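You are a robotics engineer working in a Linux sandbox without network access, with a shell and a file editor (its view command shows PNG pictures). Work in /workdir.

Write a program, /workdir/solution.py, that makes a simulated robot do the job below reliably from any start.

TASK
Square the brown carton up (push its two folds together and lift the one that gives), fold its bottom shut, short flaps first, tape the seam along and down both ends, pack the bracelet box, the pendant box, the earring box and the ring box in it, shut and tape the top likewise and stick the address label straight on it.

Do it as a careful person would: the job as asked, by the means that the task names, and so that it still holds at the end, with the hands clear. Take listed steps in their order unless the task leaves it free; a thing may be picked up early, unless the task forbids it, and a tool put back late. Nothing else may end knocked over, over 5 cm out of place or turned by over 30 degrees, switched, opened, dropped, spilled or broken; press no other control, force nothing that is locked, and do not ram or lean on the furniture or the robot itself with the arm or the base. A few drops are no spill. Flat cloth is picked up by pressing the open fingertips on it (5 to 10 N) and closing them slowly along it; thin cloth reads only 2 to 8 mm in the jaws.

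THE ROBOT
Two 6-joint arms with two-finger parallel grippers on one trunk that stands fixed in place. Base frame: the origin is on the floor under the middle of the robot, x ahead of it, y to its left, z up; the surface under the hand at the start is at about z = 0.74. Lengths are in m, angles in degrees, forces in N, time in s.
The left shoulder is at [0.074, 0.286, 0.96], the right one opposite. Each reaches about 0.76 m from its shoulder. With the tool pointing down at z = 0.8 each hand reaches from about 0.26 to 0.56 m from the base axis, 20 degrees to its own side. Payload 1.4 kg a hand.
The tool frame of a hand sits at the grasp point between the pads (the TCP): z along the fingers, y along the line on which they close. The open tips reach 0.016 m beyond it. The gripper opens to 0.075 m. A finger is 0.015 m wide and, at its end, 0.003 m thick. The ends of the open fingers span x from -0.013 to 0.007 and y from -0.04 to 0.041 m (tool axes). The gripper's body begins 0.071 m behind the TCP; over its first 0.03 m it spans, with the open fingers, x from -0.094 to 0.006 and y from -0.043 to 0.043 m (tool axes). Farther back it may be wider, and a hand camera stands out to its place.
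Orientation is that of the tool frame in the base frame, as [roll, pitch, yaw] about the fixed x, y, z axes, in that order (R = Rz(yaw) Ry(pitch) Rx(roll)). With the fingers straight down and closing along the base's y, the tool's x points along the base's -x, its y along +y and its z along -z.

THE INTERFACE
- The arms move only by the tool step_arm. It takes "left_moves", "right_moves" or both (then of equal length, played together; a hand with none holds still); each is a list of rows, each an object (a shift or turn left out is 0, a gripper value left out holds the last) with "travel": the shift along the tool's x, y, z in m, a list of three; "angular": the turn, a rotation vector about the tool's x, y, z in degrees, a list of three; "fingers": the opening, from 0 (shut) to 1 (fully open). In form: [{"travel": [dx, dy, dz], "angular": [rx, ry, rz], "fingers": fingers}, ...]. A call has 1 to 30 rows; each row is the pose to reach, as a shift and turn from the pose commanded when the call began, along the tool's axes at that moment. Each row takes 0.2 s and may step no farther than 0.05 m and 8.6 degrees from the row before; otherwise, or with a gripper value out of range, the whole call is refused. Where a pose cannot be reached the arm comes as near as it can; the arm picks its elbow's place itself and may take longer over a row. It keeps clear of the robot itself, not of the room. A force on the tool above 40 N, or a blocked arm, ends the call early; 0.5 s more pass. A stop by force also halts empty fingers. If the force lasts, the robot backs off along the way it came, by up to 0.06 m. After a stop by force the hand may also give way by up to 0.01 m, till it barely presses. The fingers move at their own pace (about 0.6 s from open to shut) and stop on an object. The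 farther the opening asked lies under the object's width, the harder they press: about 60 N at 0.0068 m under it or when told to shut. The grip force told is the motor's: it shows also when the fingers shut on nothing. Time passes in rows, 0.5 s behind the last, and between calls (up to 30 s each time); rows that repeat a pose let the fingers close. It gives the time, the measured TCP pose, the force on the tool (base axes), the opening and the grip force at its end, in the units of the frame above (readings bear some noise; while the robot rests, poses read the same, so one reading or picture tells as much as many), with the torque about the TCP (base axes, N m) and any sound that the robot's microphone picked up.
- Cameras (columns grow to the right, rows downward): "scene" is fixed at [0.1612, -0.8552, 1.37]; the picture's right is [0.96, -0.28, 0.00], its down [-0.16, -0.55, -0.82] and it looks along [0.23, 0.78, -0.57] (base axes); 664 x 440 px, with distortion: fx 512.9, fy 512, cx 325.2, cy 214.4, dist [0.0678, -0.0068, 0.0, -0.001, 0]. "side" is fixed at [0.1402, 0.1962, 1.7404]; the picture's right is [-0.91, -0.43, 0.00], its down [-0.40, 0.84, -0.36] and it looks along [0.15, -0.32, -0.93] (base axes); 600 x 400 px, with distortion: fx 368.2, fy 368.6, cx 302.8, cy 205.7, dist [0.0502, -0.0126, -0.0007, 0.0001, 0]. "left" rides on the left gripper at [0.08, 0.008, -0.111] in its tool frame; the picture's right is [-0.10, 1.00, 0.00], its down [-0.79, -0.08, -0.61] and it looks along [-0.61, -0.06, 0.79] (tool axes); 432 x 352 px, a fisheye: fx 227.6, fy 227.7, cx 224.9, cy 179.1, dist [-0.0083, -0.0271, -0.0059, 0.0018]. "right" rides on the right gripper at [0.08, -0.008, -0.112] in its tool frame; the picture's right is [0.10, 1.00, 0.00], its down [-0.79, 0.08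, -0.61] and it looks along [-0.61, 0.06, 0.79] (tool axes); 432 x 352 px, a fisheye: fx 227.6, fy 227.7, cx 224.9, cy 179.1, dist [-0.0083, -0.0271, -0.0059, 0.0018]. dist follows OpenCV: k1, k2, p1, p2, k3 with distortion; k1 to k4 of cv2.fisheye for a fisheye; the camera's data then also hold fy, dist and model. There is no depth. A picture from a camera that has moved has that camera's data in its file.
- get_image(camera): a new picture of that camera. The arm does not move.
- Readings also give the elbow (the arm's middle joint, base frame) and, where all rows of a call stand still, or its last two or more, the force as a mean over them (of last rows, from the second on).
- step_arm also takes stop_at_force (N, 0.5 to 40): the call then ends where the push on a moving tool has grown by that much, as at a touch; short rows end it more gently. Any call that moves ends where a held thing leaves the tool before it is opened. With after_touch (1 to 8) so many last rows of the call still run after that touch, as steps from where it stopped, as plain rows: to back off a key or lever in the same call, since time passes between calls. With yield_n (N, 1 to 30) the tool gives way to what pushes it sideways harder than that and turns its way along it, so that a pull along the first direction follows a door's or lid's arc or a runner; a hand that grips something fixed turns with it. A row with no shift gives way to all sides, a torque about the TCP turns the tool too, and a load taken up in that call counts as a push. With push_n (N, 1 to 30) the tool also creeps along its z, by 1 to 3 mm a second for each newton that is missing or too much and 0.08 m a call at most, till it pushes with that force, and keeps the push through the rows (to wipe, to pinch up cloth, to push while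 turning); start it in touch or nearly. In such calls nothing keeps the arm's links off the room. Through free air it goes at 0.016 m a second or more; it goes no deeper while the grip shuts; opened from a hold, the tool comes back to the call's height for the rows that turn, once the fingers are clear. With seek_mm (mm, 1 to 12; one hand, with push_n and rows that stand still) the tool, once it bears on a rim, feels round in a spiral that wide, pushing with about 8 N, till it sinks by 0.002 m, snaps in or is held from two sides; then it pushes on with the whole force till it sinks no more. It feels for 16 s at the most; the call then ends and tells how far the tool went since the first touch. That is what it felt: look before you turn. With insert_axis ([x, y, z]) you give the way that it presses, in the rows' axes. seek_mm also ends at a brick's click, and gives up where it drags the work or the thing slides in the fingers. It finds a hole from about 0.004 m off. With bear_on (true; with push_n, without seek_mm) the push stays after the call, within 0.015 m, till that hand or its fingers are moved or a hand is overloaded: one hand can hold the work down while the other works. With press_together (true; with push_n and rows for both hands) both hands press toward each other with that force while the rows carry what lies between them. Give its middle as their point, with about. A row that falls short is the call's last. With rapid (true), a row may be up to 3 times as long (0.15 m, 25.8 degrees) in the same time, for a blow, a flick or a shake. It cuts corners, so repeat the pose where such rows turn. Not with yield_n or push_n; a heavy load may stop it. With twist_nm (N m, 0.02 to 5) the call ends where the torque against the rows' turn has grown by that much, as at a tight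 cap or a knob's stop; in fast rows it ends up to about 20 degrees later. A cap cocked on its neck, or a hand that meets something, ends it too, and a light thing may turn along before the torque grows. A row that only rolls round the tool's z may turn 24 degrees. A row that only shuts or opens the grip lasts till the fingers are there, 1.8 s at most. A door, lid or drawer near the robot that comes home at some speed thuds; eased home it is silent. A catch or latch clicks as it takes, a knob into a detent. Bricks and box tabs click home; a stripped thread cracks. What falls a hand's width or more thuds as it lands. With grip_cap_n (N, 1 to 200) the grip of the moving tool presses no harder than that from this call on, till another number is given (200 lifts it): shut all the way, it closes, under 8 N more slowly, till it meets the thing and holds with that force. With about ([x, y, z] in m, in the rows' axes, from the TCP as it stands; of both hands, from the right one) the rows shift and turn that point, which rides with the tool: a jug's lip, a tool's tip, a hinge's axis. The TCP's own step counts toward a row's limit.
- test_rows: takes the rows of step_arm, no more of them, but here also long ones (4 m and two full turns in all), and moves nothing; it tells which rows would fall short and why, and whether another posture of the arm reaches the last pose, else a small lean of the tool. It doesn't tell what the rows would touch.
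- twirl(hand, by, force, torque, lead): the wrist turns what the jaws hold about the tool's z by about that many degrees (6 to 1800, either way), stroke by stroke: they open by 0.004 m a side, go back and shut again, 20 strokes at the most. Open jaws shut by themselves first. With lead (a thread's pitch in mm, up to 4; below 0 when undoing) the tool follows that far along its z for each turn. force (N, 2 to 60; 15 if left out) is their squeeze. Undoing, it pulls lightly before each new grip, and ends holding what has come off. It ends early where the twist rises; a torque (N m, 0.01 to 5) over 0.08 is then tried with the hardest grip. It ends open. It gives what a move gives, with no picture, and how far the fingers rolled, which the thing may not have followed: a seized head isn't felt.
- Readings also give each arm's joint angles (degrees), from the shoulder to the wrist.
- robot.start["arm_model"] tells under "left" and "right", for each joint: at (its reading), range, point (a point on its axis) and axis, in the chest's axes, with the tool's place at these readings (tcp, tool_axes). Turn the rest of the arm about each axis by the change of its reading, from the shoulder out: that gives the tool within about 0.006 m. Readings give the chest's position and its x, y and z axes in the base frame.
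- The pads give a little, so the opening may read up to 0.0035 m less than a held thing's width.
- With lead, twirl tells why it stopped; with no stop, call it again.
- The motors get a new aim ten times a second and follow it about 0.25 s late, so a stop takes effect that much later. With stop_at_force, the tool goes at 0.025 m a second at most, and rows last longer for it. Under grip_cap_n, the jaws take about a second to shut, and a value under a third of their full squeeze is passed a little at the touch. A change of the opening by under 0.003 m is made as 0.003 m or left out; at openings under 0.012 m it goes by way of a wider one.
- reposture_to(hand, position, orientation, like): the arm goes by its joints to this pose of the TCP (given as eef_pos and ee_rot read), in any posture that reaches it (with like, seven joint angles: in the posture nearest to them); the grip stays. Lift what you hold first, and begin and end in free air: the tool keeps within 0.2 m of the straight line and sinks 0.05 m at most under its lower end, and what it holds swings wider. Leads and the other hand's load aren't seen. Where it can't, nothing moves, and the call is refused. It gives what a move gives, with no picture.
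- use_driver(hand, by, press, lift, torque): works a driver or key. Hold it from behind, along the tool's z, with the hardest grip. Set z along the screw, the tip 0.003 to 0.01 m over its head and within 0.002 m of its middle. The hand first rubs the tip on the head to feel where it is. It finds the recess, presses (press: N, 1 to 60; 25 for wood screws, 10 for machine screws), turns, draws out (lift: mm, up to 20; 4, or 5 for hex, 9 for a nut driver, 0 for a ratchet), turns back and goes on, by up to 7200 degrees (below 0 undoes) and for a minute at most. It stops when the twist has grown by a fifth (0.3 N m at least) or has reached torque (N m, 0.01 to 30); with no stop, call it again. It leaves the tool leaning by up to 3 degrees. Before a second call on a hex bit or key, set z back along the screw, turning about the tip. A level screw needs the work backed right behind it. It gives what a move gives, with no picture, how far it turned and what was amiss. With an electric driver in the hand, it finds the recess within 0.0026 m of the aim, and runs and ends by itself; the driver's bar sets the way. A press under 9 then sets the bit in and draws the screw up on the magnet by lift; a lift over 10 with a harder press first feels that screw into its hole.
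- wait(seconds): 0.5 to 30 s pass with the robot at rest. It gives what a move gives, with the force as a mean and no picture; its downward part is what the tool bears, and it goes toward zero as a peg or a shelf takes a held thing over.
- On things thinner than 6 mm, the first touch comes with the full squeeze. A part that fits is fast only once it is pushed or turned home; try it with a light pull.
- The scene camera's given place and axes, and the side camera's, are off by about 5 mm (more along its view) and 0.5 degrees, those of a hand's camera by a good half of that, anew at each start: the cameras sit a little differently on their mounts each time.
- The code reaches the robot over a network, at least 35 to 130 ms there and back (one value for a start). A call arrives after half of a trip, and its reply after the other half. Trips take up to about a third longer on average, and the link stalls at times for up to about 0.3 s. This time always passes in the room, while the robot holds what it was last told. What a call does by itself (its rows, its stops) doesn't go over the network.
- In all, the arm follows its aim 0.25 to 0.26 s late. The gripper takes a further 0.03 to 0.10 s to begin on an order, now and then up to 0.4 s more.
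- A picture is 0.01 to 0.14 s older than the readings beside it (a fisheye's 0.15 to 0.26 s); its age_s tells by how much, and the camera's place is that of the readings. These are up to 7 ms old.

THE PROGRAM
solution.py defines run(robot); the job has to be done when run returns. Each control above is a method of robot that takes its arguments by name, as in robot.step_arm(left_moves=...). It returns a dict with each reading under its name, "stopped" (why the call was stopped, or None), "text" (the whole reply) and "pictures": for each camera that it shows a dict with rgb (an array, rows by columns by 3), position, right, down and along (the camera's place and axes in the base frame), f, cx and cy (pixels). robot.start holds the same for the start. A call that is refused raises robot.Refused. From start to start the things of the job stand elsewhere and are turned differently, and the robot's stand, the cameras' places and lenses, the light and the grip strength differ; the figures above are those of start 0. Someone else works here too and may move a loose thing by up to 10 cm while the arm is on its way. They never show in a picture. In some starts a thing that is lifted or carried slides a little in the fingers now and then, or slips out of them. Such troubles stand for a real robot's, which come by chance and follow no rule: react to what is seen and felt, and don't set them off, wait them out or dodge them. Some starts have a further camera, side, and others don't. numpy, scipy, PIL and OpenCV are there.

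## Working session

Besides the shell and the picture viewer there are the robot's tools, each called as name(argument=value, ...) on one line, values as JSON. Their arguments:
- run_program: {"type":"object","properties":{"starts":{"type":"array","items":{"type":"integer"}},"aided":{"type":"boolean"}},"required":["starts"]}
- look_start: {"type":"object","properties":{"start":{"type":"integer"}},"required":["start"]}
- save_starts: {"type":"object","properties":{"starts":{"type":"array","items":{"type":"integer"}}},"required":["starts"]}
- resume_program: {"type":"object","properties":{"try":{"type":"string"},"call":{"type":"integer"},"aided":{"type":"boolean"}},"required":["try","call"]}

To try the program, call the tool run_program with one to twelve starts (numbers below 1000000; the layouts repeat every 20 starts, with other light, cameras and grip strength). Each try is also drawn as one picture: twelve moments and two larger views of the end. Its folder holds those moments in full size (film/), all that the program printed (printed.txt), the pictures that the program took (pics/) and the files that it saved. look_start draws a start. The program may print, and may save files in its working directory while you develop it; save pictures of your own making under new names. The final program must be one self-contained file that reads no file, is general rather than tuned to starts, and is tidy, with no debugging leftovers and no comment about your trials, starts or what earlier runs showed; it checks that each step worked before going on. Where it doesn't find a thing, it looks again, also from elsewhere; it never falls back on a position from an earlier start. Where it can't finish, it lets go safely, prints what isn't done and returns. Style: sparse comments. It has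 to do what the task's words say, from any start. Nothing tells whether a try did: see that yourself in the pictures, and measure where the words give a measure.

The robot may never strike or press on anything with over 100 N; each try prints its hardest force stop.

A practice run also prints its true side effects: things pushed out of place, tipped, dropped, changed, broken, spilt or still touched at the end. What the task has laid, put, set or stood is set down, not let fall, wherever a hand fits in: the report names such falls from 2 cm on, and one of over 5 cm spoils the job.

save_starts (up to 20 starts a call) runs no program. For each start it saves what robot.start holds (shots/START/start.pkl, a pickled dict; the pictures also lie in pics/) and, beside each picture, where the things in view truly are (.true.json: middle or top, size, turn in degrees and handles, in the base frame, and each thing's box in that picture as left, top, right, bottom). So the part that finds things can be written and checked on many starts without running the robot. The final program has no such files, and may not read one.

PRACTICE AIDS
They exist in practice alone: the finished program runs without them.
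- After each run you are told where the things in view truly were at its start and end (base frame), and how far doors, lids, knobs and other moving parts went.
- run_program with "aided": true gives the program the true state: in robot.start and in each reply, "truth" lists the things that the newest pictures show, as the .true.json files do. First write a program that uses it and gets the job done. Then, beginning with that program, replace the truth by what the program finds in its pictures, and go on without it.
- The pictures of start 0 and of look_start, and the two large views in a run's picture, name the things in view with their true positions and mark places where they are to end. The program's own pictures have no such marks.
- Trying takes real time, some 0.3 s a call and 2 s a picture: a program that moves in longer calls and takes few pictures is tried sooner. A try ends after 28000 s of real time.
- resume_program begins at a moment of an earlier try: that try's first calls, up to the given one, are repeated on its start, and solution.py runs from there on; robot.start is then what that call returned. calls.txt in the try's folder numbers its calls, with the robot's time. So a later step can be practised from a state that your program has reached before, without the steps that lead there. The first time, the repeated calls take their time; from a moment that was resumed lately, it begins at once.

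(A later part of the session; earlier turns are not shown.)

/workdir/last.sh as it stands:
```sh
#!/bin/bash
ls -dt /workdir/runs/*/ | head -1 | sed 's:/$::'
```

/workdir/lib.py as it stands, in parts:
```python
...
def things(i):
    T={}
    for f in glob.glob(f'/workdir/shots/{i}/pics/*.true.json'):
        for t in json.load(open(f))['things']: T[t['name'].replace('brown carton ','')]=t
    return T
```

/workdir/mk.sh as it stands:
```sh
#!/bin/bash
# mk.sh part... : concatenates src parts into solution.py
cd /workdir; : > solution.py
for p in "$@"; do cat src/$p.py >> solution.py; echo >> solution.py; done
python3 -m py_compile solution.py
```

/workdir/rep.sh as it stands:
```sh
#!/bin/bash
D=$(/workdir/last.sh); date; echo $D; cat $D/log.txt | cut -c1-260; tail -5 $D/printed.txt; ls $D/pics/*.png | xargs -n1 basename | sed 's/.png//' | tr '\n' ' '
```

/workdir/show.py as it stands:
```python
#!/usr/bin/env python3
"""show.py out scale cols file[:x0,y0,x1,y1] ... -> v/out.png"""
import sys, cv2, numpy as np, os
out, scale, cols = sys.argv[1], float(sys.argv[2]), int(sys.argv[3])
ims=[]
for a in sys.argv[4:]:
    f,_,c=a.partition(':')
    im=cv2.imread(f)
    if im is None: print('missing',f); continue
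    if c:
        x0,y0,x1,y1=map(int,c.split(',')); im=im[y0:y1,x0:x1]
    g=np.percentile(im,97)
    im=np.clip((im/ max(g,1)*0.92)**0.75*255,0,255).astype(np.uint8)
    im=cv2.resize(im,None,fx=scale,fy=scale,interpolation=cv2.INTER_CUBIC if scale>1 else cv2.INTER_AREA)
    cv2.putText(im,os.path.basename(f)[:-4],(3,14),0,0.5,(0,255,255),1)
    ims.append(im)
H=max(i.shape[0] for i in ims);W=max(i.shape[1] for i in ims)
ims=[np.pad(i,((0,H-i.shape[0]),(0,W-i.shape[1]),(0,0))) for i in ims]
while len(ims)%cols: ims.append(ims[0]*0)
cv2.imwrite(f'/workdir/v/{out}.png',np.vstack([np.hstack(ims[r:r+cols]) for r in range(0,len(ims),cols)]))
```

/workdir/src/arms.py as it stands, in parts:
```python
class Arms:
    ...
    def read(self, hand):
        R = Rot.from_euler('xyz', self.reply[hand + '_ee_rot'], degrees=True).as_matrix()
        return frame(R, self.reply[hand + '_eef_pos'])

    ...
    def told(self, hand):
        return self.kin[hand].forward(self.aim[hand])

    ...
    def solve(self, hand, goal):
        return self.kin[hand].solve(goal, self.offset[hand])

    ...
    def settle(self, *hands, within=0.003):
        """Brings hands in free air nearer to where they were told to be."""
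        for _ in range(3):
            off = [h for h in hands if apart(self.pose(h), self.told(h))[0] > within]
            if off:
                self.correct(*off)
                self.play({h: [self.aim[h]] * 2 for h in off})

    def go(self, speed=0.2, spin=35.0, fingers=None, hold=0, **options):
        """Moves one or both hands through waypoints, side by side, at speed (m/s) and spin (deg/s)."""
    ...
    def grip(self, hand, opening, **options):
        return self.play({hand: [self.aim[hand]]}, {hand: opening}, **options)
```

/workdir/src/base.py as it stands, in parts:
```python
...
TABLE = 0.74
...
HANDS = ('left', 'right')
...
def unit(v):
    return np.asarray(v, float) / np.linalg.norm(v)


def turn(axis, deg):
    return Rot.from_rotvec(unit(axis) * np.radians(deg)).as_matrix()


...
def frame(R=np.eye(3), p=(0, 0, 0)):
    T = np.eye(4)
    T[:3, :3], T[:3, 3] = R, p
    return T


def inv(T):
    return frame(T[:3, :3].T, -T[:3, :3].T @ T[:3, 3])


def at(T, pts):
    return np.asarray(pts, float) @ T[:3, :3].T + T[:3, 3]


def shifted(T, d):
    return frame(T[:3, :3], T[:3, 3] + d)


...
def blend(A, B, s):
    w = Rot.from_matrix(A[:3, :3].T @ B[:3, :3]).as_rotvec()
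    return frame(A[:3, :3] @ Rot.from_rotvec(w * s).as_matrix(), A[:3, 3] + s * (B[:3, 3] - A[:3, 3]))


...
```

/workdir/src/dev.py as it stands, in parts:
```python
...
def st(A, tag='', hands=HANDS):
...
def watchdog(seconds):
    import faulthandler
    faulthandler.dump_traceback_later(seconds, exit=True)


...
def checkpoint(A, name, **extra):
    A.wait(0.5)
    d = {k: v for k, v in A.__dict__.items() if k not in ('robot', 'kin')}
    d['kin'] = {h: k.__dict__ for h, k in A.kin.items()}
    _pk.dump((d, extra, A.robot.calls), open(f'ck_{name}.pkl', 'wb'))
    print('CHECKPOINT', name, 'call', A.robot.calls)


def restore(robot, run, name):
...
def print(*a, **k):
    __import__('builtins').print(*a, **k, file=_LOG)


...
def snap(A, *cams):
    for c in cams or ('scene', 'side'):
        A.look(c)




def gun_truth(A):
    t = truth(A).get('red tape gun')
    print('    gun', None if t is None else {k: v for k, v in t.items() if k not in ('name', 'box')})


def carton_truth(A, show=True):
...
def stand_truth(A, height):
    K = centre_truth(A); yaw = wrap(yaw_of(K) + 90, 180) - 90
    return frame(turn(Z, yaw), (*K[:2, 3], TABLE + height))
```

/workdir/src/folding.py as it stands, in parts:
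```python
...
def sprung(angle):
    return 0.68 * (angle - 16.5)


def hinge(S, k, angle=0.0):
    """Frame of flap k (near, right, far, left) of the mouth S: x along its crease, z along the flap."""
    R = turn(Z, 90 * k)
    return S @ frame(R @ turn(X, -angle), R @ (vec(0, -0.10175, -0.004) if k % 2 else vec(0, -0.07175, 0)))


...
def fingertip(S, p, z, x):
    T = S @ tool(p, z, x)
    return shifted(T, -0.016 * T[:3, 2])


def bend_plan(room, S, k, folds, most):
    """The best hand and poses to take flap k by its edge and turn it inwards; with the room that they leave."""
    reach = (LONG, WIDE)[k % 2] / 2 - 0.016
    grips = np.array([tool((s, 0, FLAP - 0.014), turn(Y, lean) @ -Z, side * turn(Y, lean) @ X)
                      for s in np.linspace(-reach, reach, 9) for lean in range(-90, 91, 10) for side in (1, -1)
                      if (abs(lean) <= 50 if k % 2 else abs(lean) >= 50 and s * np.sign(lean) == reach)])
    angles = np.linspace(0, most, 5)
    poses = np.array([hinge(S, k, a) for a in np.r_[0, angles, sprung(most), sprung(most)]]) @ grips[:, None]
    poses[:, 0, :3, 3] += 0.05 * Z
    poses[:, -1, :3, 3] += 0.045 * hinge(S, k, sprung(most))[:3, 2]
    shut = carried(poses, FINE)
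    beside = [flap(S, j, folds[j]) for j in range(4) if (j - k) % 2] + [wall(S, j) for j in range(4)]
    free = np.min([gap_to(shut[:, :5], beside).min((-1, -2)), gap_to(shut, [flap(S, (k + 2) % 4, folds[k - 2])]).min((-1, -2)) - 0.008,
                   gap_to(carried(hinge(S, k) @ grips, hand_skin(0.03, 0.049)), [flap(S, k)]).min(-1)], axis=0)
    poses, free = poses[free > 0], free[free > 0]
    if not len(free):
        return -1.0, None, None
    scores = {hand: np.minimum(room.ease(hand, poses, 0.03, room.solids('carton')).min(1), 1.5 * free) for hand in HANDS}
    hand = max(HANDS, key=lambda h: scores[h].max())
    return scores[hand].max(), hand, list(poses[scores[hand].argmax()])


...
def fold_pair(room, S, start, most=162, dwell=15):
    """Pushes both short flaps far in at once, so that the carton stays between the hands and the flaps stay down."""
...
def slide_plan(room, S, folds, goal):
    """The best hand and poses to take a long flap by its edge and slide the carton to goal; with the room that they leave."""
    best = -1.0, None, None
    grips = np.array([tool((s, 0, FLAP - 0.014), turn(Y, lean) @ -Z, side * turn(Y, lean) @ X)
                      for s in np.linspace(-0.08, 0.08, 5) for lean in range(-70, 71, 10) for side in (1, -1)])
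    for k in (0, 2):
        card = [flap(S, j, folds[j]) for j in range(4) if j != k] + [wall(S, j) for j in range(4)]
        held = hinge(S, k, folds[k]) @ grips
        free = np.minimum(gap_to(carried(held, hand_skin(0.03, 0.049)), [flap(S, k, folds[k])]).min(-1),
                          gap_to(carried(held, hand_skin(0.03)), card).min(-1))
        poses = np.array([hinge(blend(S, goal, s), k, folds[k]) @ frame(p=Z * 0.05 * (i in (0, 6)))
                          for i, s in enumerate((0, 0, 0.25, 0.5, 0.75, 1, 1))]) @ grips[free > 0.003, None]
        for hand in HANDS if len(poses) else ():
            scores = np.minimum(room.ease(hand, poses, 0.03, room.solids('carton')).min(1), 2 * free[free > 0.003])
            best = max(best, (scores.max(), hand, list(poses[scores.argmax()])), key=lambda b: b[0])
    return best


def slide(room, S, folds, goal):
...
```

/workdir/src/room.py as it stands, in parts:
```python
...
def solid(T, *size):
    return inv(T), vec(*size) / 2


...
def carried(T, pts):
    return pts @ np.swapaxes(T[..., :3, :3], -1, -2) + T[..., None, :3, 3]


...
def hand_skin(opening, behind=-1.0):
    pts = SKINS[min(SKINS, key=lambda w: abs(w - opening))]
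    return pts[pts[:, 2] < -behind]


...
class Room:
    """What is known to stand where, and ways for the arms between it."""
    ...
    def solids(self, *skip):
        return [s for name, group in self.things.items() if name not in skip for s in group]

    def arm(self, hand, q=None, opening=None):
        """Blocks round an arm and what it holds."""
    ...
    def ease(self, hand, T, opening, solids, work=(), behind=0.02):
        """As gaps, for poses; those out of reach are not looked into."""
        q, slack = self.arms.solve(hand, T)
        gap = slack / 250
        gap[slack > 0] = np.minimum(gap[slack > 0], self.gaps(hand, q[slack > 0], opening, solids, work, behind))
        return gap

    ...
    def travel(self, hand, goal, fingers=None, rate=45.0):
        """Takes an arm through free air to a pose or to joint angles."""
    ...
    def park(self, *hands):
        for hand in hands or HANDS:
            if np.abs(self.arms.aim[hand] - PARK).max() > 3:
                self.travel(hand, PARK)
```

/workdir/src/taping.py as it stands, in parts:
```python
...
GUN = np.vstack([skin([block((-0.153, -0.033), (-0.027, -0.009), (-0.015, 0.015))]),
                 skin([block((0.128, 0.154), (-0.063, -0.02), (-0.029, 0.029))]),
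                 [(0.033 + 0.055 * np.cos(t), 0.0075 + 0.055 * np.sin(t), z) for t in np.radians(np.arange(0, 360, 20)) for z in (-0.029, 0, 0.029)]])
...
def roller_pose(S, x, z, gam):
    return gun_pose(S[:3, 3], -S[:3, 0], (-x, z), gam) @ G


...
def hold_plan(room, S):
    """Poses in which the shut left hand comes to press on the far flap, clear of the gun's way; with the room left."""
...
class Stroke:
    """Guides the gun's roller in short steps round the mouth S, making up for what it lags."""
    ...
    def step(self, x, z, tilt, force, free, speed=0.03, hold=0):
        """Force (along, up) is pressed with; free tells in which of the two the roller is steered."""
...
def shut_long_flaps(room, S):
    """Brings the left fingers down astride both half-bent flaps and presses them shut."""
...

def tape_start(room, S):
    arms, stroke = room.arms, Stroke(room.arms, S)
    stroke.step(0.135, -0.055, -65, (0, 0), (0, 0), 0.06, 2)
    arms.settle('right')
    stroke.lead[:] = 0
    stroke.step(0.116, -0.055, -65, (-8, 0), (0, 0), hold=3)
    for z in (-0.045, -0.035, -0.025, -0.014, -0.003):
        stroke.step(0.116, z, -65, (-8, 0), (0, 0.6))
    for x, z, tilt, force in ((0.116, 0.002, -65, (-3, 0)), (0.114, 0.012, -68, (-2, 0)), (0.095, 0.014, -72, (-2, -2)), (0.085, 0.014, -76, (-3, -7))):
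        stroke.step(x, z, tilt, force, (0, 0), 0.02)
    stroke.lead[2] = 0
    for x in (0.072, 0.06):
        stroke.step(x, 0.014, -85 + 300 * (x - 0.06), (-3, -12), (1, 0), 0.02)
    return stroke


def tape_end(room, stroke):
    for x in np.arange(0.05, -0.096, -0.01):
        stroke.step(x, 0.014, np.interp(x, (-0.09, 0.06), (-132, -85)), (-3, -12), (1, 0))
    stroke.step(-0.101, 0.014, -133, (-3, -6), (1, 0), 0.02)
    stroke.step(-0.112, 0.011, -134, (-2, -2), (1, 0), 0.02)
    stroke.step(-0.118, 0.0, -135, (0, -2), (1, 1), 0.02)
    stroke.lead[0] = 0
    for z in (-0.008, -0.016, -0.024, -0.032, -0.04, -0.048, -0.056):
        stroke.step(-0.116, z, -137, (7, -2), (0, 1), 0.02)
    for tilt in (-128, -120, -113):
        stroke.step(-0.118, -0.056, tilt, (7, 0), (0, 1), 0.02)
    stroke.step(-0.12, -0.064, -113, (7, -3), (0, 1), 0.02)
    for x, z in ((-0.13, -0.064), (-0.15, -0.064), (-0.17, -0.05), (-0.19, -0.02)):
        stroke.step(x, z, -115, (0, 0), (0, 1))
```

```bash
cd /workdir; python3 - <<'E'
s=open('src/taping.py').read()
a=s.index("def tape_start")
s=s[:a]+'''def tape_start(room, S):
    arms, stroke = room.arms, Stroke(room.arms, S)
    stroke.step(0.135, -0.055, -65, (0, 0), (0, 0), 0.06, 2)
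    arms.settle('right')
    stroke.lead[:] = 0
    stroke.step(0.116, -0.055, -65, (-8, 0), (0, 0), hold=3)
    for z in (-0.045, -0.035, -0.025, -0.015, -0.007):
        stroke.step(0.116, z, -65, (-8, 0), (0, 0.6))
    for x, z, tilt in ((0.116, -0.005, -65), (0.118, 0.017, -68), (0.1, 0.019, -72), (0.088, 0.015, -75)):
        stroke.step(x, z, tilt, (0, 0), (z > 0, z > 0))
    stroke.lead[2] = 0
    for x, force in ((0.087, 5), (0.085, 12), (0.078, 12), (0.069, 12), (0.06, 12)):
        stroke.step(x, 0.013, -85 + 300 * (x - 0.06), (0, -force), (1, 0), 0.02, 1)
    return stroke


def tape_end(room, stroke):
    for x in np.arange(0.05, -0.091, -0.01):
        stroke.step(x, 0.013, np.interp(x, (-0.09, 0.06), (-132, -85)), (0, -12), (1, 0))
    for x, z in ((-0.091, 0.013), (-0.105, 0.017), (-0.121, 0.011), (-0.121, -0.004), (-0.118, -0.014)):
        stroke.step(x, z, -135, (0, 0), (1, x < -0.1))
    stroke.lead[0] = 0
    stroke.step(-0.116, -0.015, -136, (4, 0), (0, 1), 0.02, 1)
    for z in (-0.016, -0.024, -0.032, -0.04, -0.048, -0.056):
        stroke.step(-0.116, z, -137, (8, 0), (0, 1), 0.02, 1)
    for tilt in (-128, -120, -113):
        stroke.step(-0.118, -0.056, tilt, (8, 0), (0, 1), 0.02)
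    stroke.step(-0.12, -0.064, -113, (8, 0), (0, 1), 0.02)
    for x, z in ((-0.12, -0.064), (-0.135, -0.064), (-0.15, -0.064), (-0.17, -0.05), (-0.19, -0.02)):
        stroke.step(x, z, -115, (0, 0), (0, 1))
'''
open('src/taping.py','w').write(s)
s=open('src/folding.py').read()
s=s.replace("""@ grips[free > 0.003, None]
""","""@ grips[free > 0.003, None]
        poses[:, (0, -1), :3, 3] += 0.025 * Z - 0.02 * poses[:, (0, -1), :3, 2]
""")
s=s.replace("    poses[:, -1, :3, 3] += 0.045 * hinge(S, k, sprung(most))[:3, 2]\n","    poses[:, -1, :3, 3] += 0.04 * hinge(S, k, sprung(most))[:3, 2] + 0.015 * Z - 0.03 * poses[:, -1, :3, 2]\n")
open('src/folding.py','w').write(s)
E
cat > src/x.py <<'E'
def shut_hull(S,h,up=0.0): return [solid(S@frame(p=(0,0,(up-h)/2)),0.207,0.147,h+up)]
def run(robot):
    watchdog(900)
    A,e=restore(robot,'058_start17','long'); snap(A,'side'); room=Room(A); H=0.1675
    def see(up):
        snap(A,'side'); S=stand_truth(A,H); room.things['carton']=shut_hull(S,H,up); return S
    slide(room,see(0.056),[37,90,36,90],frame(turn(Z,-40),(0.38,-0.17,TABLE+H))); room.park()
    S=see(0.056)
    gun=A.M@frame(turn(Z,21),(0.509,-0.485,0.769))
    gun=gun@frame(p=(-0.05,-0.018,0))@frame(turn(Z,10))@frame(p=(0.05,0.018,0))
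    T=gun@G; above=shifted(T,-T[:3,2]*0.1)
    room.travel('right',shifted(above,Z*0.04),0.06)
    A.go(right=[above,shifted(T,-T[:3,2]*0.02)],speed=0.1,hold=1); A.settle('right'); A.go(right=T,speed=0.04,hold=1)
    A.grip('right',0)
    A.load['right']=(6.5,at(inv(G),(0.03,0,0))); room.held['right']=at(inv(G),GUN)
    A.go(right=shifted(T,Z*0.12),speed=0.08,hold=1)
    room.travel('right',roller_pose(S,0.16,-0.03,-68),rate=25)
    shut_long_flaps(room,S); S=see(0)
    checkpoint(A,'ready',S=S,T=T)
    stroke=tape_start(room,S)
    A.go(left=A.told('left'),hold=1,push=dict(left=0*Z))
    A.go(left=shifted(A.told('left'),0.05*Z),speed=0.08); carton_truth(A)
    gap,hold=hold_plan(room,S); print('hold',gap,(inv(S)@hold[1])[:3])
    room.travel('left',hold[0],0.0); A.settle('left')
    A.go(left=hold[1],speed=0.04,hold=1); A.go(left=hold[1],hold=2,push=dict(left=-20*Z)); st(A,'held'); snap(A); carton_truth(A)
    checkpoint(A,'top',S=S,lead=stroke.lead,T=T)
    tape_end(room,stroke); snap(A)
    checkpoint(A,'cut',S=S,T=T)
E
./mk.sh base arms vision survey room carton turning folding taping dev x
```

```text
(no output)
```

resume_program(try="058_start17", call=205, aided=true)

```text
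start 17: the program ran to its end; ended at 502 s after 96 calls; force stops 0; side effects: parcel back bottom is still touched; parcel gun is still touched; picture: runs/059_start17/film.png
truly, at the start (base frame, m): brown carton middle [0.468, -0.131, 0.742], turned -91.0 degrees; bracelet box middle [0.666, -0.05, 0.753], turned 44.0 degrees; brown carton inside top [0.426, -0.131, 0.813], turned -91.0 degrees; pendant box middle [0.543, 0.116, 0.755], turned 130.0 degrees; earring box middle [0.398, 0.126, 0.754], turned -22.0 degrees; ring box middle [0.356, 0.236, 0.759], turned -83.0 degrees; address label middle [0.639, 0.101, 0.815], turned -88.0 degrees; brown carton front bottom flap middle [0.384, -0.13, 0.742], turned to 0.0 degrees (shut 90.0, open 0.0); brown carton left bottom flap middle [0.389, -0.1, 0.748], turned to 0.0 degrees (shut 90.0, open 0.0); brown carton back bottom flap middle [0.382, -0.27, 0.751], turned to 0.0 degrees (shut 90.0, open 0.0); care box middle [0.475, 0.455, 0.755], turned -90.0 degrees; brown carton left wall middle [0.469, -0.101, 0.748], turned to 2.0 degrees (shut 90.0, open 0.0); brown carton right bottom flap middle [0.386, -0.3, 0.744], turned to -0.0 degrees (shut 90.0, open 0.0); brown carton back wall middle [0.466, -0.271, 0.751], turned to 178.0 degrees (shut 90.0, open 0.0); brown carton right wall middle [0.466, -0.302, 0.744], turned to 2.0 degrees (shut 90.0, open 0.0); brown carton left top flap middle [0.549, -0.103, 0.748], turned to 0.0 degrees (shut 90.0, open 0.0)
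truly, at the end (base frame, m): brown carton middle [0.336, -0.233, 0.859], turned -37.0 degrees; bracelet box middle [0.666, -0.05, 0.753], turned 44.0 degrees; brown carton inside top [0.379, -0.176, 0.901], turned -37.0 degrees; pendant box middle [0.543, 0.116, 0.755], turned 130.0 degrees; earring box middle [0.398, 0.126, 0.754], turned -22.0 degrees; ring box middle [0.356, 0.236, 0.759], turned -83.0 degrees; address label middle [0.639, 0.101, 0.815], turned -88.0 degrees; brown carton back bottom flap middle [0.406, -0.151, 0.907], turned to 90.3 degrees (shut 90.0, open 0.0); brown carton back wall middle [0.428, -0.123, 0.859], turned to 92.7 degrees (shut 90.0, open 0.0); red tape gun middle [0.213, -0.041, 1.035], turned -42.0 degrees; brown carton right bottom flap middle [0.436, -0.217, 0.903], turned to 90.0 degrees (shut 90.0, open 0.0); brown carton left bottom flap middle [0.328, -0.139, 0.903], turned to 90.0 degrees (shut 90.0, open 0.0); brown carton front bottom flap middle [0.358, -0.205, 0.907], turned to 90.1 degrees (shut 90.0, open 0.0); brown carton right wall middle [0.463, -0.24, 0.859], turned to 87.3 degrees (shut 90.0, open 0.0); brown carton left wall middle [0.301, -0.116, 0.859], turned to 87.3 degrees (shut 90.0, open 0.0); brown carton back top flap middle [0.426, -0.125, 0.775], turned to 4.6 degrees (shut 90.0, open 0.0)
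truly, parts that move: brown carton front bottom flap turns from 90 (shut) to 0 (open) degrees: 0 at the start, -0.5 to 90.3 on the way, 90.1 at the end; brown carton left bottom flap turns from 90 (shut) to 0 (open) degrees: 0 at the start, 0 to 90.4 on the way, 90 at the end; brown carton back bottom flap turns from 90 (shut) to 0 (open) degrees: 0 at the start, -0.6 to 90.4 on the way, 90.3 at the end; brown carton left wall turns from 90 (shut) to 0 (open) degrees: 2 at the start, 2 to 88.9 on the way, 87.3 at the end; brown carton right bottom flap turns from 90 (shut) to 0 (open) degrees: -0 at the start, -0 to 90.1 on the way, 90 at the end; brown carton back wall turns from 90 (shut) to 0 (open) degrees: 178 at the start, 91.1 to 178 on the way, 92.7 at the end; brown carton right wall turns from 90 (shut) to 0 (open) degrees: 2 at the start, 2 to 88.7 on the way, 87.3 at the end; brown carton left top flap turns from 90 (shut) to 0 (open) degrees: 0 at the start, 0 to 0 on the way, -0 at the end
```

```bash
cd /workdir; ./rep.sh | grep -v '\] bend\|\] in\|\] grip\|\] press' | sed 's/top\[.*//; s/stop=None//; s/\.0*\([] ]\)/\1/g; s/  */ /g' | cut -c1-150; D=$(./last.sh); ./show.py a 1.5 2 $(ls $D/pics/*_scene.png | tail -1):120,40,520,340 $(ls $D/pics/*_side.png | tail -1):150,50,550,350
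```

```text
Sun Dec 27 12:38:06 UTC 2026
/workdir/runs/059_start17
 carton c[ 0.397 -0.142 0.859] rpy[-90.1 -0 -52 ] skew 88 bot[36.6, 89.3, 35.4, 88.1] 
slide right 0.037790470129936325
 route right 3 7 -0.01 [0.032 0.032]
 carton c[ 0.399 -0.141 0.859] rpy[-90 -0.3 -50.9] skew 88 bot[36.6, 89.3, 36.5, 88.1] 
[369.9] slid | r p[ 0.342 -0.09 0.951] lag[-1 0 -3] 0.6d F[ 1 7 -1] w2.6
 carton c[ 0.38 -0.168 0.859] rpy[-89.9 -0.1 -39.5] skew 88 bot[36.6, 89.3, 35.8, 88.1] 
 carton c[ 0.38 -0.167 0.859] rpy[-90 -0.1 -39.3] skew 88 bot[36.6, 89.3, 35.8, 88.1] 
 route right 3 7 -0.006 [0.032 0.032]
 carton c[ 0.38 -0.167 0.859] rpy[-90.1 -0 -39.3] skew 88 bot[36.6, 89.3, 35.8, 88.1] 
 route right 2 1 -0.008 [0.032 0.032]
 route right 3 29 -0.003 [0.021 0.032]
 route left 2 1 -0 [0.032 0.032]
 carton c[ 0.38 -0.168 0.859] rpy[-90 -0.1 -39.3] skew 88 bot[42.4, 89.3, 44.7, 88.3] 
 carton c[ 0.38 -0.169 0.859] rpy[-89.9 -0.1 -39 ] skew 87 bot[59.4, 89.3, 67.3, 88.8] 
 carton c[ 0.379 -0.169 0.859] rpy[-89.9 0.1 -39.3] skew 87 bot[89.8, 90.0, 90.3, 90] 
 carton c[ 0.38 -0.169 0.859] rpy[-90 -0.1 -39.2] skew 87 bot[90.1, 90.0, 90.4, 90.1] 
 carton c[ 0.38 -0.169 0.859] rpy[-90 -0.1 -39.2] skew 87 bot[90.1, 90.0, 90.4, 90.1] 
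CHECKPOINT ready call 235
 0.135 -0.055 -65 miss [1 2 2] lead [0 1 0] carton [ 0 0 -48] [ 0 -0 0]
 0.116 -0.055 -65 miss [ 3 -4 -3] lead [ 0 -2 0] carton [ 0 1 -48] [-0 -0 -0]
 TEXT 239 heard: rip
 0.116 -0.045 -65 miss [ 6 -5 -2] lead [ 0 -4 -1] carton [ 0 1 -48] [ 0 -0 -0]
 0.116 -0.035 -65 miss [ 6 -4 -2] lead [ 0 -6 -1] carton [ 0 1 -48] [ 0 -0 -0]
 0.116 -0.025 -65 miss [ 6 0 -1] lead [ 0 -6 -1] carton [ 0 1 -48] [ 0 -0 -0]
 TEXT 242 heard: rip
 0.116 -0.015 -65 miss [ 6 1 -3] lead [ 0 -5 -2] carton [ 0 1 -48] [ 0 -0 -0]
 0.116 -0.007 -65 miss [ 6 1 -2] lead [ 0 -5 -3] carton [ 0 1 -48] [ 0 -0 -0]
 0.116 -0.005 -65 miss [3 4 2] lead [ 0 -3 -3] carton [ 0 1 -48] [ 0 -0 -0]
 0.118 0.017 -68 miss [5 3 2] lead [ 2 -2 -2] carton [ 0 1 -48] [ 0 -0 -0]
 0.1 0.019 -72 miss [ 3 2 -2] lead [ 3 -1 -3] carton [ 0 2 -48] [ 0 -0 0]
 0.088 0.015 -75 miss [ 2 2 -1] lead [ 4 0 -3] carton [ 0 2 -48] [ 0 -0 0]
 0.087 0.013 -77 miss [-1 3 1] lead [4 2 0] carton [ 0 2 -48] [ 0 -0 0]
 TEXT 249 heard: rip
 0.085 0.013 -78 miss [-6 4 4] lead [1 3 0] carton [ 0 2 -48] [ 0 0 -0]
 0.078 0.013 -80 miss [-11 1 4] lead [-4 4 0] carton [ 0 3 -48] [-0 -0 -0]
 0.069 0.013 -82 miss [-14 -2 4] lead [-10 3 0] carton [ 0 3 -48] [ 0 -0 -0]
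 TEXT 252 heard: rip
 0.06 0.013 -85 miss [-9 -2 4] lead [-14 2 0] carton [ 0 3 -48] [ 0 -0 -0]
 carton c[ 0.382 -0.167 0.859] rpy[-90 -0.1 -39.2] skew 87 bot[90.3, 90.1, 90.4, 90.2] 
hold 0.0180247953250114 [[-0.4599 0.551 0.6964 0.0139]
 [-0.2472 0.6738 -0.6964 0.0671]
 [-0.8529 -0.4924 -0.1736 0.0098]]
 route left 4 70 -0.003 [0.032 0.014]
[448.9] held | l p[ 0.434 -0.126 0.914] lag[-2 1 -3] 2.8d F[-2 3 17] w0 | r p[ 0.471 -0.233 1.106] lag[ 7 -7 -2] 3.1d F[ 5 -3 5] w21.8
 carton c[ 0.38 -0.169 0.859] rpy[-90 0.1 -39.1] skew 87 bot[90.3, 90.1, 90.3, 90.1] 
CHECKPOINT top call 262
 TEXT 263 heard: rip
 0.05 0.013 -88 miss [-1 0 4] lead [-15 2 0] carton [ 0 0 -48] [-0 0 0]
 TEXT 264 heard: rip
 0.04 0.013 -91 miss [3 1 4] lead [-13 3 0] carton [ 0 0 -48] [-0 0 0]
 TEXT 265 heard: rip
 0.03 0.013 -94 miss [ 4 -0 4] lead [-12 3 0] carton [ 0 0 -48] [-0 0 0]
 0.02 0.013 -98 miss [2 1 5] lead [-11 3 0] carton [ 0 0 -48] [-0 0 0]
 TEXT 267 heard: rip
 0.01 0.013 -101 miss [ 3 -1 5] lead [-9 3 0] carton [ 0 0 -48] [-0 0 0]
 TEXT 268 heard: rip
 -0 0.013 -104 miss [3 1 5] lead [-8 3 0] carton [ 0 0 -48] [-0 0 0]
 -0.01 0.013 -107 miss [5 1 5] lead [-6 4 0] carton [ 0 0 -48] [-0 0 -0]
 TEXT 270 heard: rip
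 -0.02 0.013 -110 miss [1 1 5] lead [-5 4 0] carton [ 0 0 -48] [-0 0 -0]
 -0.03 0.013 -113 miss [4 0 6] lead [-4 5 0] carton [ 0 0 -48] [-0 0 -0]
 TEXT 272 heard: rip
 -0.04 0.013 -116 miss [1 0 5] lead [-3 5 0] carton [ 0 0 -48] [ 0 -0 -0]
 TEXT 273 heard: rip
 -0.05 0.013 -119 miss [1 1 5] lead [-3 5 0] carton [ 0 0 -48] [ 0 -0 -0]
 -0.06 0.013 -123 miss [-4 -3 4] lead [-5 4 0] carton [ 1 0 -48] [-0 -0 -0]
 TEXT 275 heard: rip
 -0.07 0.013 -126 miss [ 1 -2 4] lead [-4 3 0] carton [ 1 0 -48] [-0 -0 -0]
 -0.08 0.013 -129 miss [-0 -0 5] lead [-4 3 0] carton [ 1 0 -48] [-0 -0 -0]
 TEXT 277 heard: rip
 -0.09 0.013 -132 miss [-0 -1 4] lead [-4 2 0] carton [ 1 0 -48] [-0 -0 -0]
 -0.091 0.013 -135 miss [4 0 2] lead [-3 2 0] carton [ 1 0 -48] [-0 -0 -0]
 -0.105 0.017 -135 miss [-1 -1 2] lead [-3 2 1] carton [ 1 0 -48] [-0 -0 -0]
 -0.121 0.011 -135 miss [-1 0 1] lead [-3 2 1] carton [ 1 0 -48] [-0 -0 -0]
 -0.121 -0.004 -135 miss [-0 0 -3] lead [-3 2 -0] carton [ 1 0 -48] [-0 -0 -0]
 -0.118 -0.014 -135 miss [ 0 1 -0] lead [-3 3 -0] carton [ 1 0 -48] [-0 -0 -0]
 -0.116 -0.015 -136 miss [-6 -3 -8] lead [ 0 2 -4] carton [ 1 0 -48] [-0 -0 -0]
 TEXT 284 heard: rip
 -0.116 -0.016 -137 miss [-11 0 -5] lead [ 0 2 -6] carton [ 3 -0 -48] [-0 0 2]
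 TEXT 285 heard: rip
 -0.116 -0.024 -137 miss [-15 1 -6] lead [ 0 2 -8] carton [ 3 -0 -48] [-0 0 2]
 -0.116 -0.032 -137 miss [-15 1 -3] lead [ 0 3 -10] carton [ 3 -0 -48] [0 0 2]
 TEXT 287 heard: rip
 -0.116 -0.04 -137 miss [-14 1 -0] lead [ 0 3 -10] carton [ 3 -0 -48] [0 0 2]
 -0.116 -0.048 -137 miss [-15 1 0] lead [ 0 4 -10] carton [ 3 -0 -49] [0 0 2]
 -0.116 -0.056 -137 miss [-14 1 0] lead [ 0 4 -9] carton [ 4 -0 -49] [-0 0 2]
 TEXT 290 heard: snap
 -0.118 -0.056 -128 miss [-15 -4 -3] lead [ 0 2 -11] carton [ 4 0 -49] [0 0 2]
 -0.118 -0.056 -120 miss [-14 -6 -4] lead [ 0 -0 -13] carton [ 8 3 -49] [-0 0 2]
 -0.118 -0.056 -113 miss [-14 -10 -8] lead [ 0 -5 -16] carton [ 10 4 -49] [-0 0 3]
 -0.12 -0.064 -113 miss [-16 -13 -15] lead [ 0 -11 -23] carton [ 10 4 -49] [-0 0 3]
 -0.12 -0.064 -115 miss [ 5 -2 8] lead [ 0 -12 -20] carton [ 10 4 -49] [-0 0 3]
 -0.135 -0.064 -115 miss [ 3 11 21] lead [ 0 -7 -10] carton [ 10 4 -49] [-0 0 3]
 -0.15 -0.064 -115 miss [-3 12 15] lead [ 0 -2 -3] carton [ 10 4 -49] [-0 0 3]
 -0.17 -0.05 -115 miss [-3 4 8] lead [0 0 0] carton [ 10 4 -49] [-0 0 3]
 -0.19 -0.02 -115 miss [-2 2 2] lead [0 1 1] carton [ 10 4 -49] [-0 0 3]
CHECKPOINT cut call 301
252_side 253_side 264_side 282_side 310_scene 311_side 351_scene 352_side 
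```

View /workdir/v/a.png

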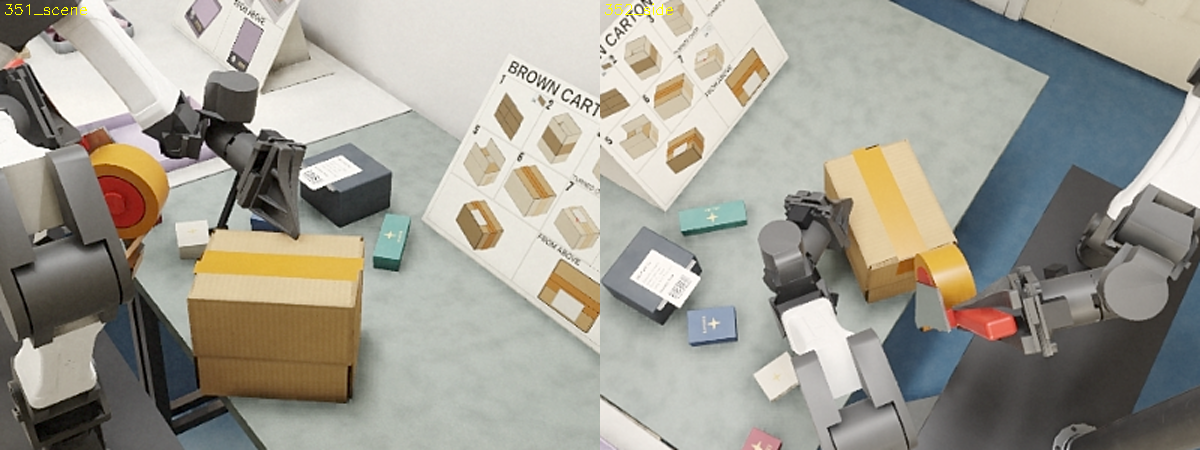

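```bash
cd /workdir
cat >> src/turning.py <<'E'


def drag_plan(room, hand, spots):
    """Poses in which a shut fingertip comes down on the first of some spots and passes the others; with the room left."""
    bearing = np.degrees(np.arctan2(*(spots[0] - room.arms.kin[hand].points[0])[1::-1]))
    turns = [turn(Z, bearing + aside) @ turn(Y, -lean) @ turn(Z, roll)
             for aside in (-40, -20, 0, 20, 40) for lean in (10, 20, 30, 40) for roll in (-60, -30, 0, 30, 60)]
    spots = [spots[0] + 0.04 * Z, *spots, spots[-1] + 0.04 * Z]
    poses = np.array([[fingertip(np.eye(4), p, R @ -Z, R @ -X) for p in spots] for R in turns])
    return poses


def drag(room, T, goal, spots, force=4.0):
    """Slides the thing at T over the table to goal with two fingertips pressed on spots of it."""
    arms, paths, beside = room.arms, {}, []
    for hand, spot in zip(HANDS, spots):
        poses = drag_plan(room, hand, [at(blend(T, goal, s), spot) for s in np.linspace(0, 1, 5)])
        middle = at(T, np.mean(spots, 0)); out = unit(at(T, spot) - middle)
        gaps = np.minimum(room.ease(hand, poses, 0.0, room.solids('carton') + beside, room.things['carton'], 0.03).min(1),
                          ((carried(poses[:, 1], hand_skin(0.0)) - middle) @ out).min(-1))
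        paths[hand] = list(poses[gaps.argmax()]); print('drag', hand, gaps.max(), paths[hand][1][:3, 2])
        beside = [s for P in paths[hand][1:-1:2] for s in room.arm(hand, arms.solve(hand, P)[0], 0.0)]
    for hand in HANDS:
        room.travel(hand, paths[hand][0], 0.0)
    arms.go(**{h: shifted(p[1], 0.015 * Z) for h, p in paths.items()}, speed=0.06, hold=1)
    arms.settle(*HANDS)
    arms.go(**{h: p[1] for h, p in paths.items()}, speed=0.04, hold=1)
    arms.go(**{h: p[1] for h, p in paths.items()}, hold=2, push=dict.fromkeys(HANDS, -force * Z)); st(arms, 'on'); carton_truth(arms)
    for i in range(2, 6):
        arms.go(**{h: p[i] for h, p in paths.items()}, speed=0.04); st(arms, 'drag'); carton_truth(arms)
    arms.go(**{h: p[5] for h, p in paths.items()}, hold=1, push=dict.fromkeys(HANDS, 0 * Z))
    arms.go(**{h: p[6] for h, p in paths.items()}, speed=0.08); carton_truth(arms)
E
cat > src/x.py <<'E'
def shut_hull(S,h,up=0.0): return [solid(S@frame(p=(0,0,(up-h)/2)),0.207,0.147,h+up)]
def run(robot):
    watchdog(900)
    A,e=restore(robot,'059_start17','cut'); room=Room(A); H=0.1675; T=e['T']
    def see(up):
        snap(A,'side'); S=stand_truth(A,H); room.things['carton']=shut_hull(S,H,up); return S
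    S=see(0); room.held['right']=at(inv(G),GUN)
    A.go(left=A.told('left'),hold=1,push=dict(left=0*Z))
    A.go(left=shifted(A.told('left'),0.04*Z),speed=0.08); room.park('left'); carton_truth(A)
    room.travel('right',shifted(T,0.1*Z),rate=25)
    A.go(right=shifted(T,0.02*Z),speed=0.08,hold=1); A.settle('right')
    A.go(right=T,speed=0.03,hold=1); st(A,'down',['right']); gun_truth(A)
    A.load['right']=(0,Z); room.held['right']=np.zeros((0,3))
    A.go(right=T,hold=1); A.grip('right',0.06); gun_truth(A)
    A.go(right=shifted(T,-0.1*T[:3,2]),speed=0.1); room.park(); S=see(0)
    checkpoint(A,'taped',S=S)
    drag(room,S,frame(turn(Z,-88),(0.38,-0.14,TABLE+H)),[(-0.085,0,0),(0.085,0,0)])
    S=see(0); room.park(); S=see(0)
    checkpoint(A,'turned',S=S)
E
./mk.sh base arms vision survey room carton turning folding taping dev x
```

```text
(no output)
```

resume_program(try="059_start17", call=301, aided=true)

```text
start 17: the program ran to its end; ended at 566 s after 35 calls; force stops 0; side effects: none; picture: runs/060_start17/film.png
truly, at the start (base frame, m): brown carton middle [0.468, -0.131, 0.742], turned -91.0 degrees; bracelet box middle [0.666, -0.05, 0.753], turned 44.0 degrees; brown carton inside top [0.426, -0.131, 0.813], turned -91.0 degrees; pendant box middle [0.543, 0.116, 0.755], turned 130.0 degrees; earring box middle [0.398, 0.126, 0.754], turned -22.0 degrees; ring box middle [0.356, 0.236, 0.759], turned -83.0 degrees; address label middle [0.639, 0.101, 0.815], turned -88.0 degrees; brown carton front bottom flap middle [0.384, -0.13, 0.742], turned to 0.0 degrees (shut 90.0, open 0.0); brown carton left bottom flap middle [0.389, -0.1, 0.748], turned to 0.0 degrees (shut 90.0, open 0.0); brown carton back bottom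 flap middle [0.382, -0.27, 0.751], turned to 0.0 degrees (shut 90.0, open 0.0); care box middle [0.475, 0.455, 0.755], turned -90.0 degrees; brown carton left wall middle [0.469, -0.101, 0.748], turned to 2.0 degrees (shut 90.0, open 0.0); brown carton right bottom flap middle [0.386, -0.3, 0.744], turned to -0.0 degrees (shut 90.0, open 0.0); brown carton back wall middle [0.466, -0.271, 0.751], turned to 178.0 degrees (shut 90.0, open 0.0); brown carton right wall middle [0.466, -0.302, 0.744], turned to 2.0 degrees (shut 90.0, open 0.0); brown carton left top flap middle [0.549, -0.103, 0.748], turned to 0.0 degrees (shut 90.0, open 0.0)
truly, at the end (base frame, m): brown carton middle [0.309, -0.171, 0.859], turned -78.0 degrees; bracelet box middle [0.666, -0.05, 0.753], turned 44.0 degrees; brown carton inside top [0.379, -0.156, 0.901], turned -78.0 degrees; pendant box middle [0.543, 0.116, 0.755], turned 130.0 degrees; earring box middle [0.398, 0.126, 0.754], turned -22.0 degrees; ring box middle [0.356, 0.236, 0.759], turned -83.0 degrees; address label middle [0.639, 0.101, 0.815], turned -88.0 degrees; brown carton right bottom flap middle [0.395, -0.224, 0.903], turned to 89.9 degrees (shut 90.0, open 0.0); brown carton right wall middle [0.401, -0.259, 0.859], turned to 87.3 degrees (shut 90.0, open 0.0); brown carton front bottom flap middle [0.344, -0.164, 0.907], turned to 90.1 degrees (shut 90.0, open 0.0); brown carton right top flap middle [0.401, -0.259, 0.779], turned to -0.0 degrees (shut 90.0, open 0.0); brown carton back bottom flap middle [0.416, -0.155, 0.907], turned to 90.2 degrees (shut 90.0, open 0.0); care box middle [0.475, 0.455, 0.755], turned -90.0 degrees; brown carton front top flap middle [0.309, -0.171, 0.775], turned to -0.7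 degrees (shut 90.0, open 0.0); brown carton left bottom flap middle [0.365, -0.095, 0.903], turned to 89.9 degrees (shut 90.0, open 0.0); brown carton back wall middle [0.451, -0.148, 0.859], turned to 92.7 degrees (shut 90.0, open 0.0)
truly, parts that move: brown carton front bottom flap turns from 90 (shut) to 0 (open) degrees: 0 at the start, 0 to 90.3 on the way, 90.1 at the end; brown carton left bottom flap turns from 90 (shut) to 0 (open) degrees: 0 at the start, 0 to 90.4 on the way, 89.9 at the end; brown carton back bottom flap turns from 90 (shut) to 0 (open) degrees: 0 at the start, 0 to 90.4 on the way, 90.2 at the end; brown carton left wall turns from 90 (shut) to 0 (open) degrees: 2 at the start, 2 to 87.6 on the way, 87.3 at the end; brown carton right bottom flap turns from 90 (shut) to 0 (open) degrees: -0 at the start, -0 to 90.1 on the way, 89.9 at the end; brown carton back wall turns from 90 (shut) to 0 (open) degrees: 178 at the start, 92.4 to 178 on the way, 92.7 at the end; brown carton right wall turns from 90 (shut) to 0 (open) degrees: 2 at the start, 2 to 87.6 on the way, 87.3 at the end; brown carton left top flap turns from 90 (shut) to 0 (open) degrees: 0 at the start, 0 to 0 on the way, -0 at the end
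```

```bash
cd /workdir; cat > log.sh <<'E'
#!/bin/bash
/workdir/rep.sh | grep -v "${1:-^zzz}" | sed 's/stop=None//; s/\.0*\([] ,]\)/\1/g; s/  */ /g; s/\[ /[/g; s/nan/-/g' | cut -c1-${2:-170}
E
chmod +x log.sh; ./log.sh route; D=$(./last.sh); ./show.py a 2 2 $(ls $D/pics/*_side.png | tail -3 | head -1):220,70,480,270 $(ls $D/pics/*_side.png | tail -1):220,70,480,270
```

```text
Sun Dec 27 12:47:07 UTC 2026
/workdir/runs/060_start17
 carton c[0.39 -0.172 0.859] rpy[-90 0 -36.3] skew 87 bot[90.1, 90, 90.3, 90] top[-, -, 4.6, -] n9 err0.5
 carton c[0.388 -0.175 0.859] rpy[-89.9 0 -36.2] skew 87 bot[90.1, 90, 90.3, 90] top[-, -, -, -0] n8 err0.6
[525.5] down | r p[0.488 -0.515 0.771] lag[3 -1 4] 0.8d F[-1 -1 2] w21.8
 gun {'centre': [0.503, -0.478, 0.77], 'size': [0.307, 0.125, 0.058], 'yaw': 32, 'tilt': 1, 'foot_top_z': [0.739, 0.8], 'handles': [[0.433, -0.542, 0.771]]}
 gun {'centre': [0.504, -0.478, 0.769], 'size': [0.307, 0.125, 0.058], 'yaw': 31, 'tilt': 0, 'foot_top_z': [0.74, 0.798], 'handles': [[0.433, -0.541, 0.769]]}
 carton c[0.387 -0.175 0.859] rpy[-90 0.1 -36.2] skew 87 bot[90.1, 90, 90.3, 90] top[0.7, -0, -, -] n9 err0.6
CHECKPOINT taped call 317
drag left 0.043309570723771715 [0.3243 -0.1086 -0.9397]
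drag right 0.032588737188410564 [0.4103 0.4948 -0.766 ]
[550] on | l p[0.314 -0.127 0.929] lag[-2 -2 7] 0.9d F[-1 2 8] w0 | r p[0.454 -0.234 0.925] lag[2 2 5] 1.0d F[0 -2 10] w0.0
 carton c[0.391 -0.177 0.859] rpy[-90 -0 -34.8] skew 87 bot[90.1, 90, 90.3, 90] top[-, -0, -, -0] n10 err0.8
[551.4] drag | l p[0.321 -0.115 0.928] lag[-5 -13 5] 3.1d F[3 -9 6] w0 | r p[0.445 -0.238 0.924] lag[8 2 4] 2.6d F[8 1 3] w0.0
 carton c[0.391 -0.173 0.859] rpy[-90 -0 -39.8] skew 87 bot[90.1, 90, 90.3, 90] top[-, -0, -, -0] n10 err0.7
[552.8] drag | l p[0.333 -0.095 0.927] lag[-7 -13 4] 2.8d F[2 -10 5] w0 | r p[0.428 -0.241 0.924] lag[10 0 4] 2.6d F[8 1 3] w0.0
 carton c[0.391 -0.167 0.859] rpy[-90 -0 -51.3] skew 87 bot[90.1, 89.9, 90.3, 89.9] top[-, -0, -, -0] n10 err0.3
[554] drag | l p[0.35 -0.077 0.926] lag[-6 -11 4] 2.4d F[3 -8 6] w0 | r p[0.406 -0.241 0.924] lag[8 -2 4] 2.4d F[7 -2 3] w0.0
 carton c[0.391 -0.161 0.859] rpy[-90.1 0 -64.1] skew 87 bot[90.1, 89.9, 90.3, 89.9] top[-, -0, -, -0] n10 err0.5
[555.2] drag | l p[0.367 -0.062 0.927] lag[-4 -9 4] 2.0d F[-9 6 3] w0 | r p[0.386 -0.236 0.924] lag[9 -3 4] 2.4d F[7 -2 4] w0.0
 carton c[0.391 -0.154 0.859] rpy[-90 -0 -75.9] skew 87 bot[90.1, 89.9, 90.2, 89.9] top[-, -0, -, -0] n10 err0.6
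 carton c[0.39 -0.153 0.859] rpy[-90 -0 -77.2] skew 87 bot[90.1, 89.9, 90.2, 89.9] top[-, -0, -, -0] n10 err0.3
 carton c[0.39 -0.153 0.859] rpy[-90 -0 -77.2] skew 87 bot[90.1, 89.9, 90.2, 89.9] top[-, -0, -, -0] n10 err0.3
 carton c[0.39 -0.153 0.859] rpy[-89.9 0 -77.2] skew 87 bot[90.1, 89.9, 90.2, 89.9] top[-0.7, -0, -, -] n9 err0.3
CHECKPOINT turned call 336
356_side 371_side 388_side 391_side 
```

View /workdir/v/a.png

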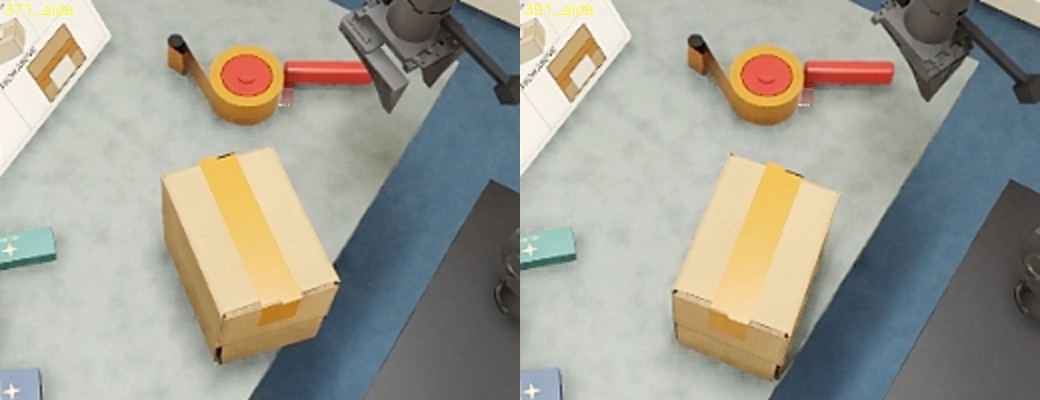

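```bash
cd /workdir
cat > src/x.py <<'E'
def shut_hull(S,h,up=0.0): return [solid(S@frame(p=(0,0,(up-h)/2)),0.207,0.147,h+up)]
def run(robot):
    watchdog(1200)
    A,e=restore(robot,'040_start17','bent'); room=Room(A); H=0.1675
    def see(up):
        snap(A,'side'); S=stand_truth(A,H); room.things['carton']=shut_hull(S,H,up); return S
    see(0.072); room.park()
    slide(room,see(0.072),[0,24,0,24],frame(turn(Z,-90),(0.41,-0.14,TABLE+H))); room.park()
    S=see(0.072); checkpoint(A,'bent')
    fold_pair(room,S,24,144); room.park()
    S=see(0.072); checkpoint(A,'short')
    gap,hand,path=bend_plan(room,S,2,[0,80,0,80],48)
    room.travel(hand,path[0],0.03); A.settle(hand); A.go(**{hand:path[1]},speed=0.1); A.grip(hand,0)
    for i,f in ((2,6),(3,12),(3,18),(4,18),(4,18),(5,18)):
        A.go(**{hand:path[i]},speed=0.05,spin=10,hold=4,push={hand:-f*Z}); st(A,f'bend {12*(i-1)} {f}',[hand]); carton_truth(A)
E
./mk.sh base arms vision survey room carton turning folding taping dev x
```

```text
(no output)
```

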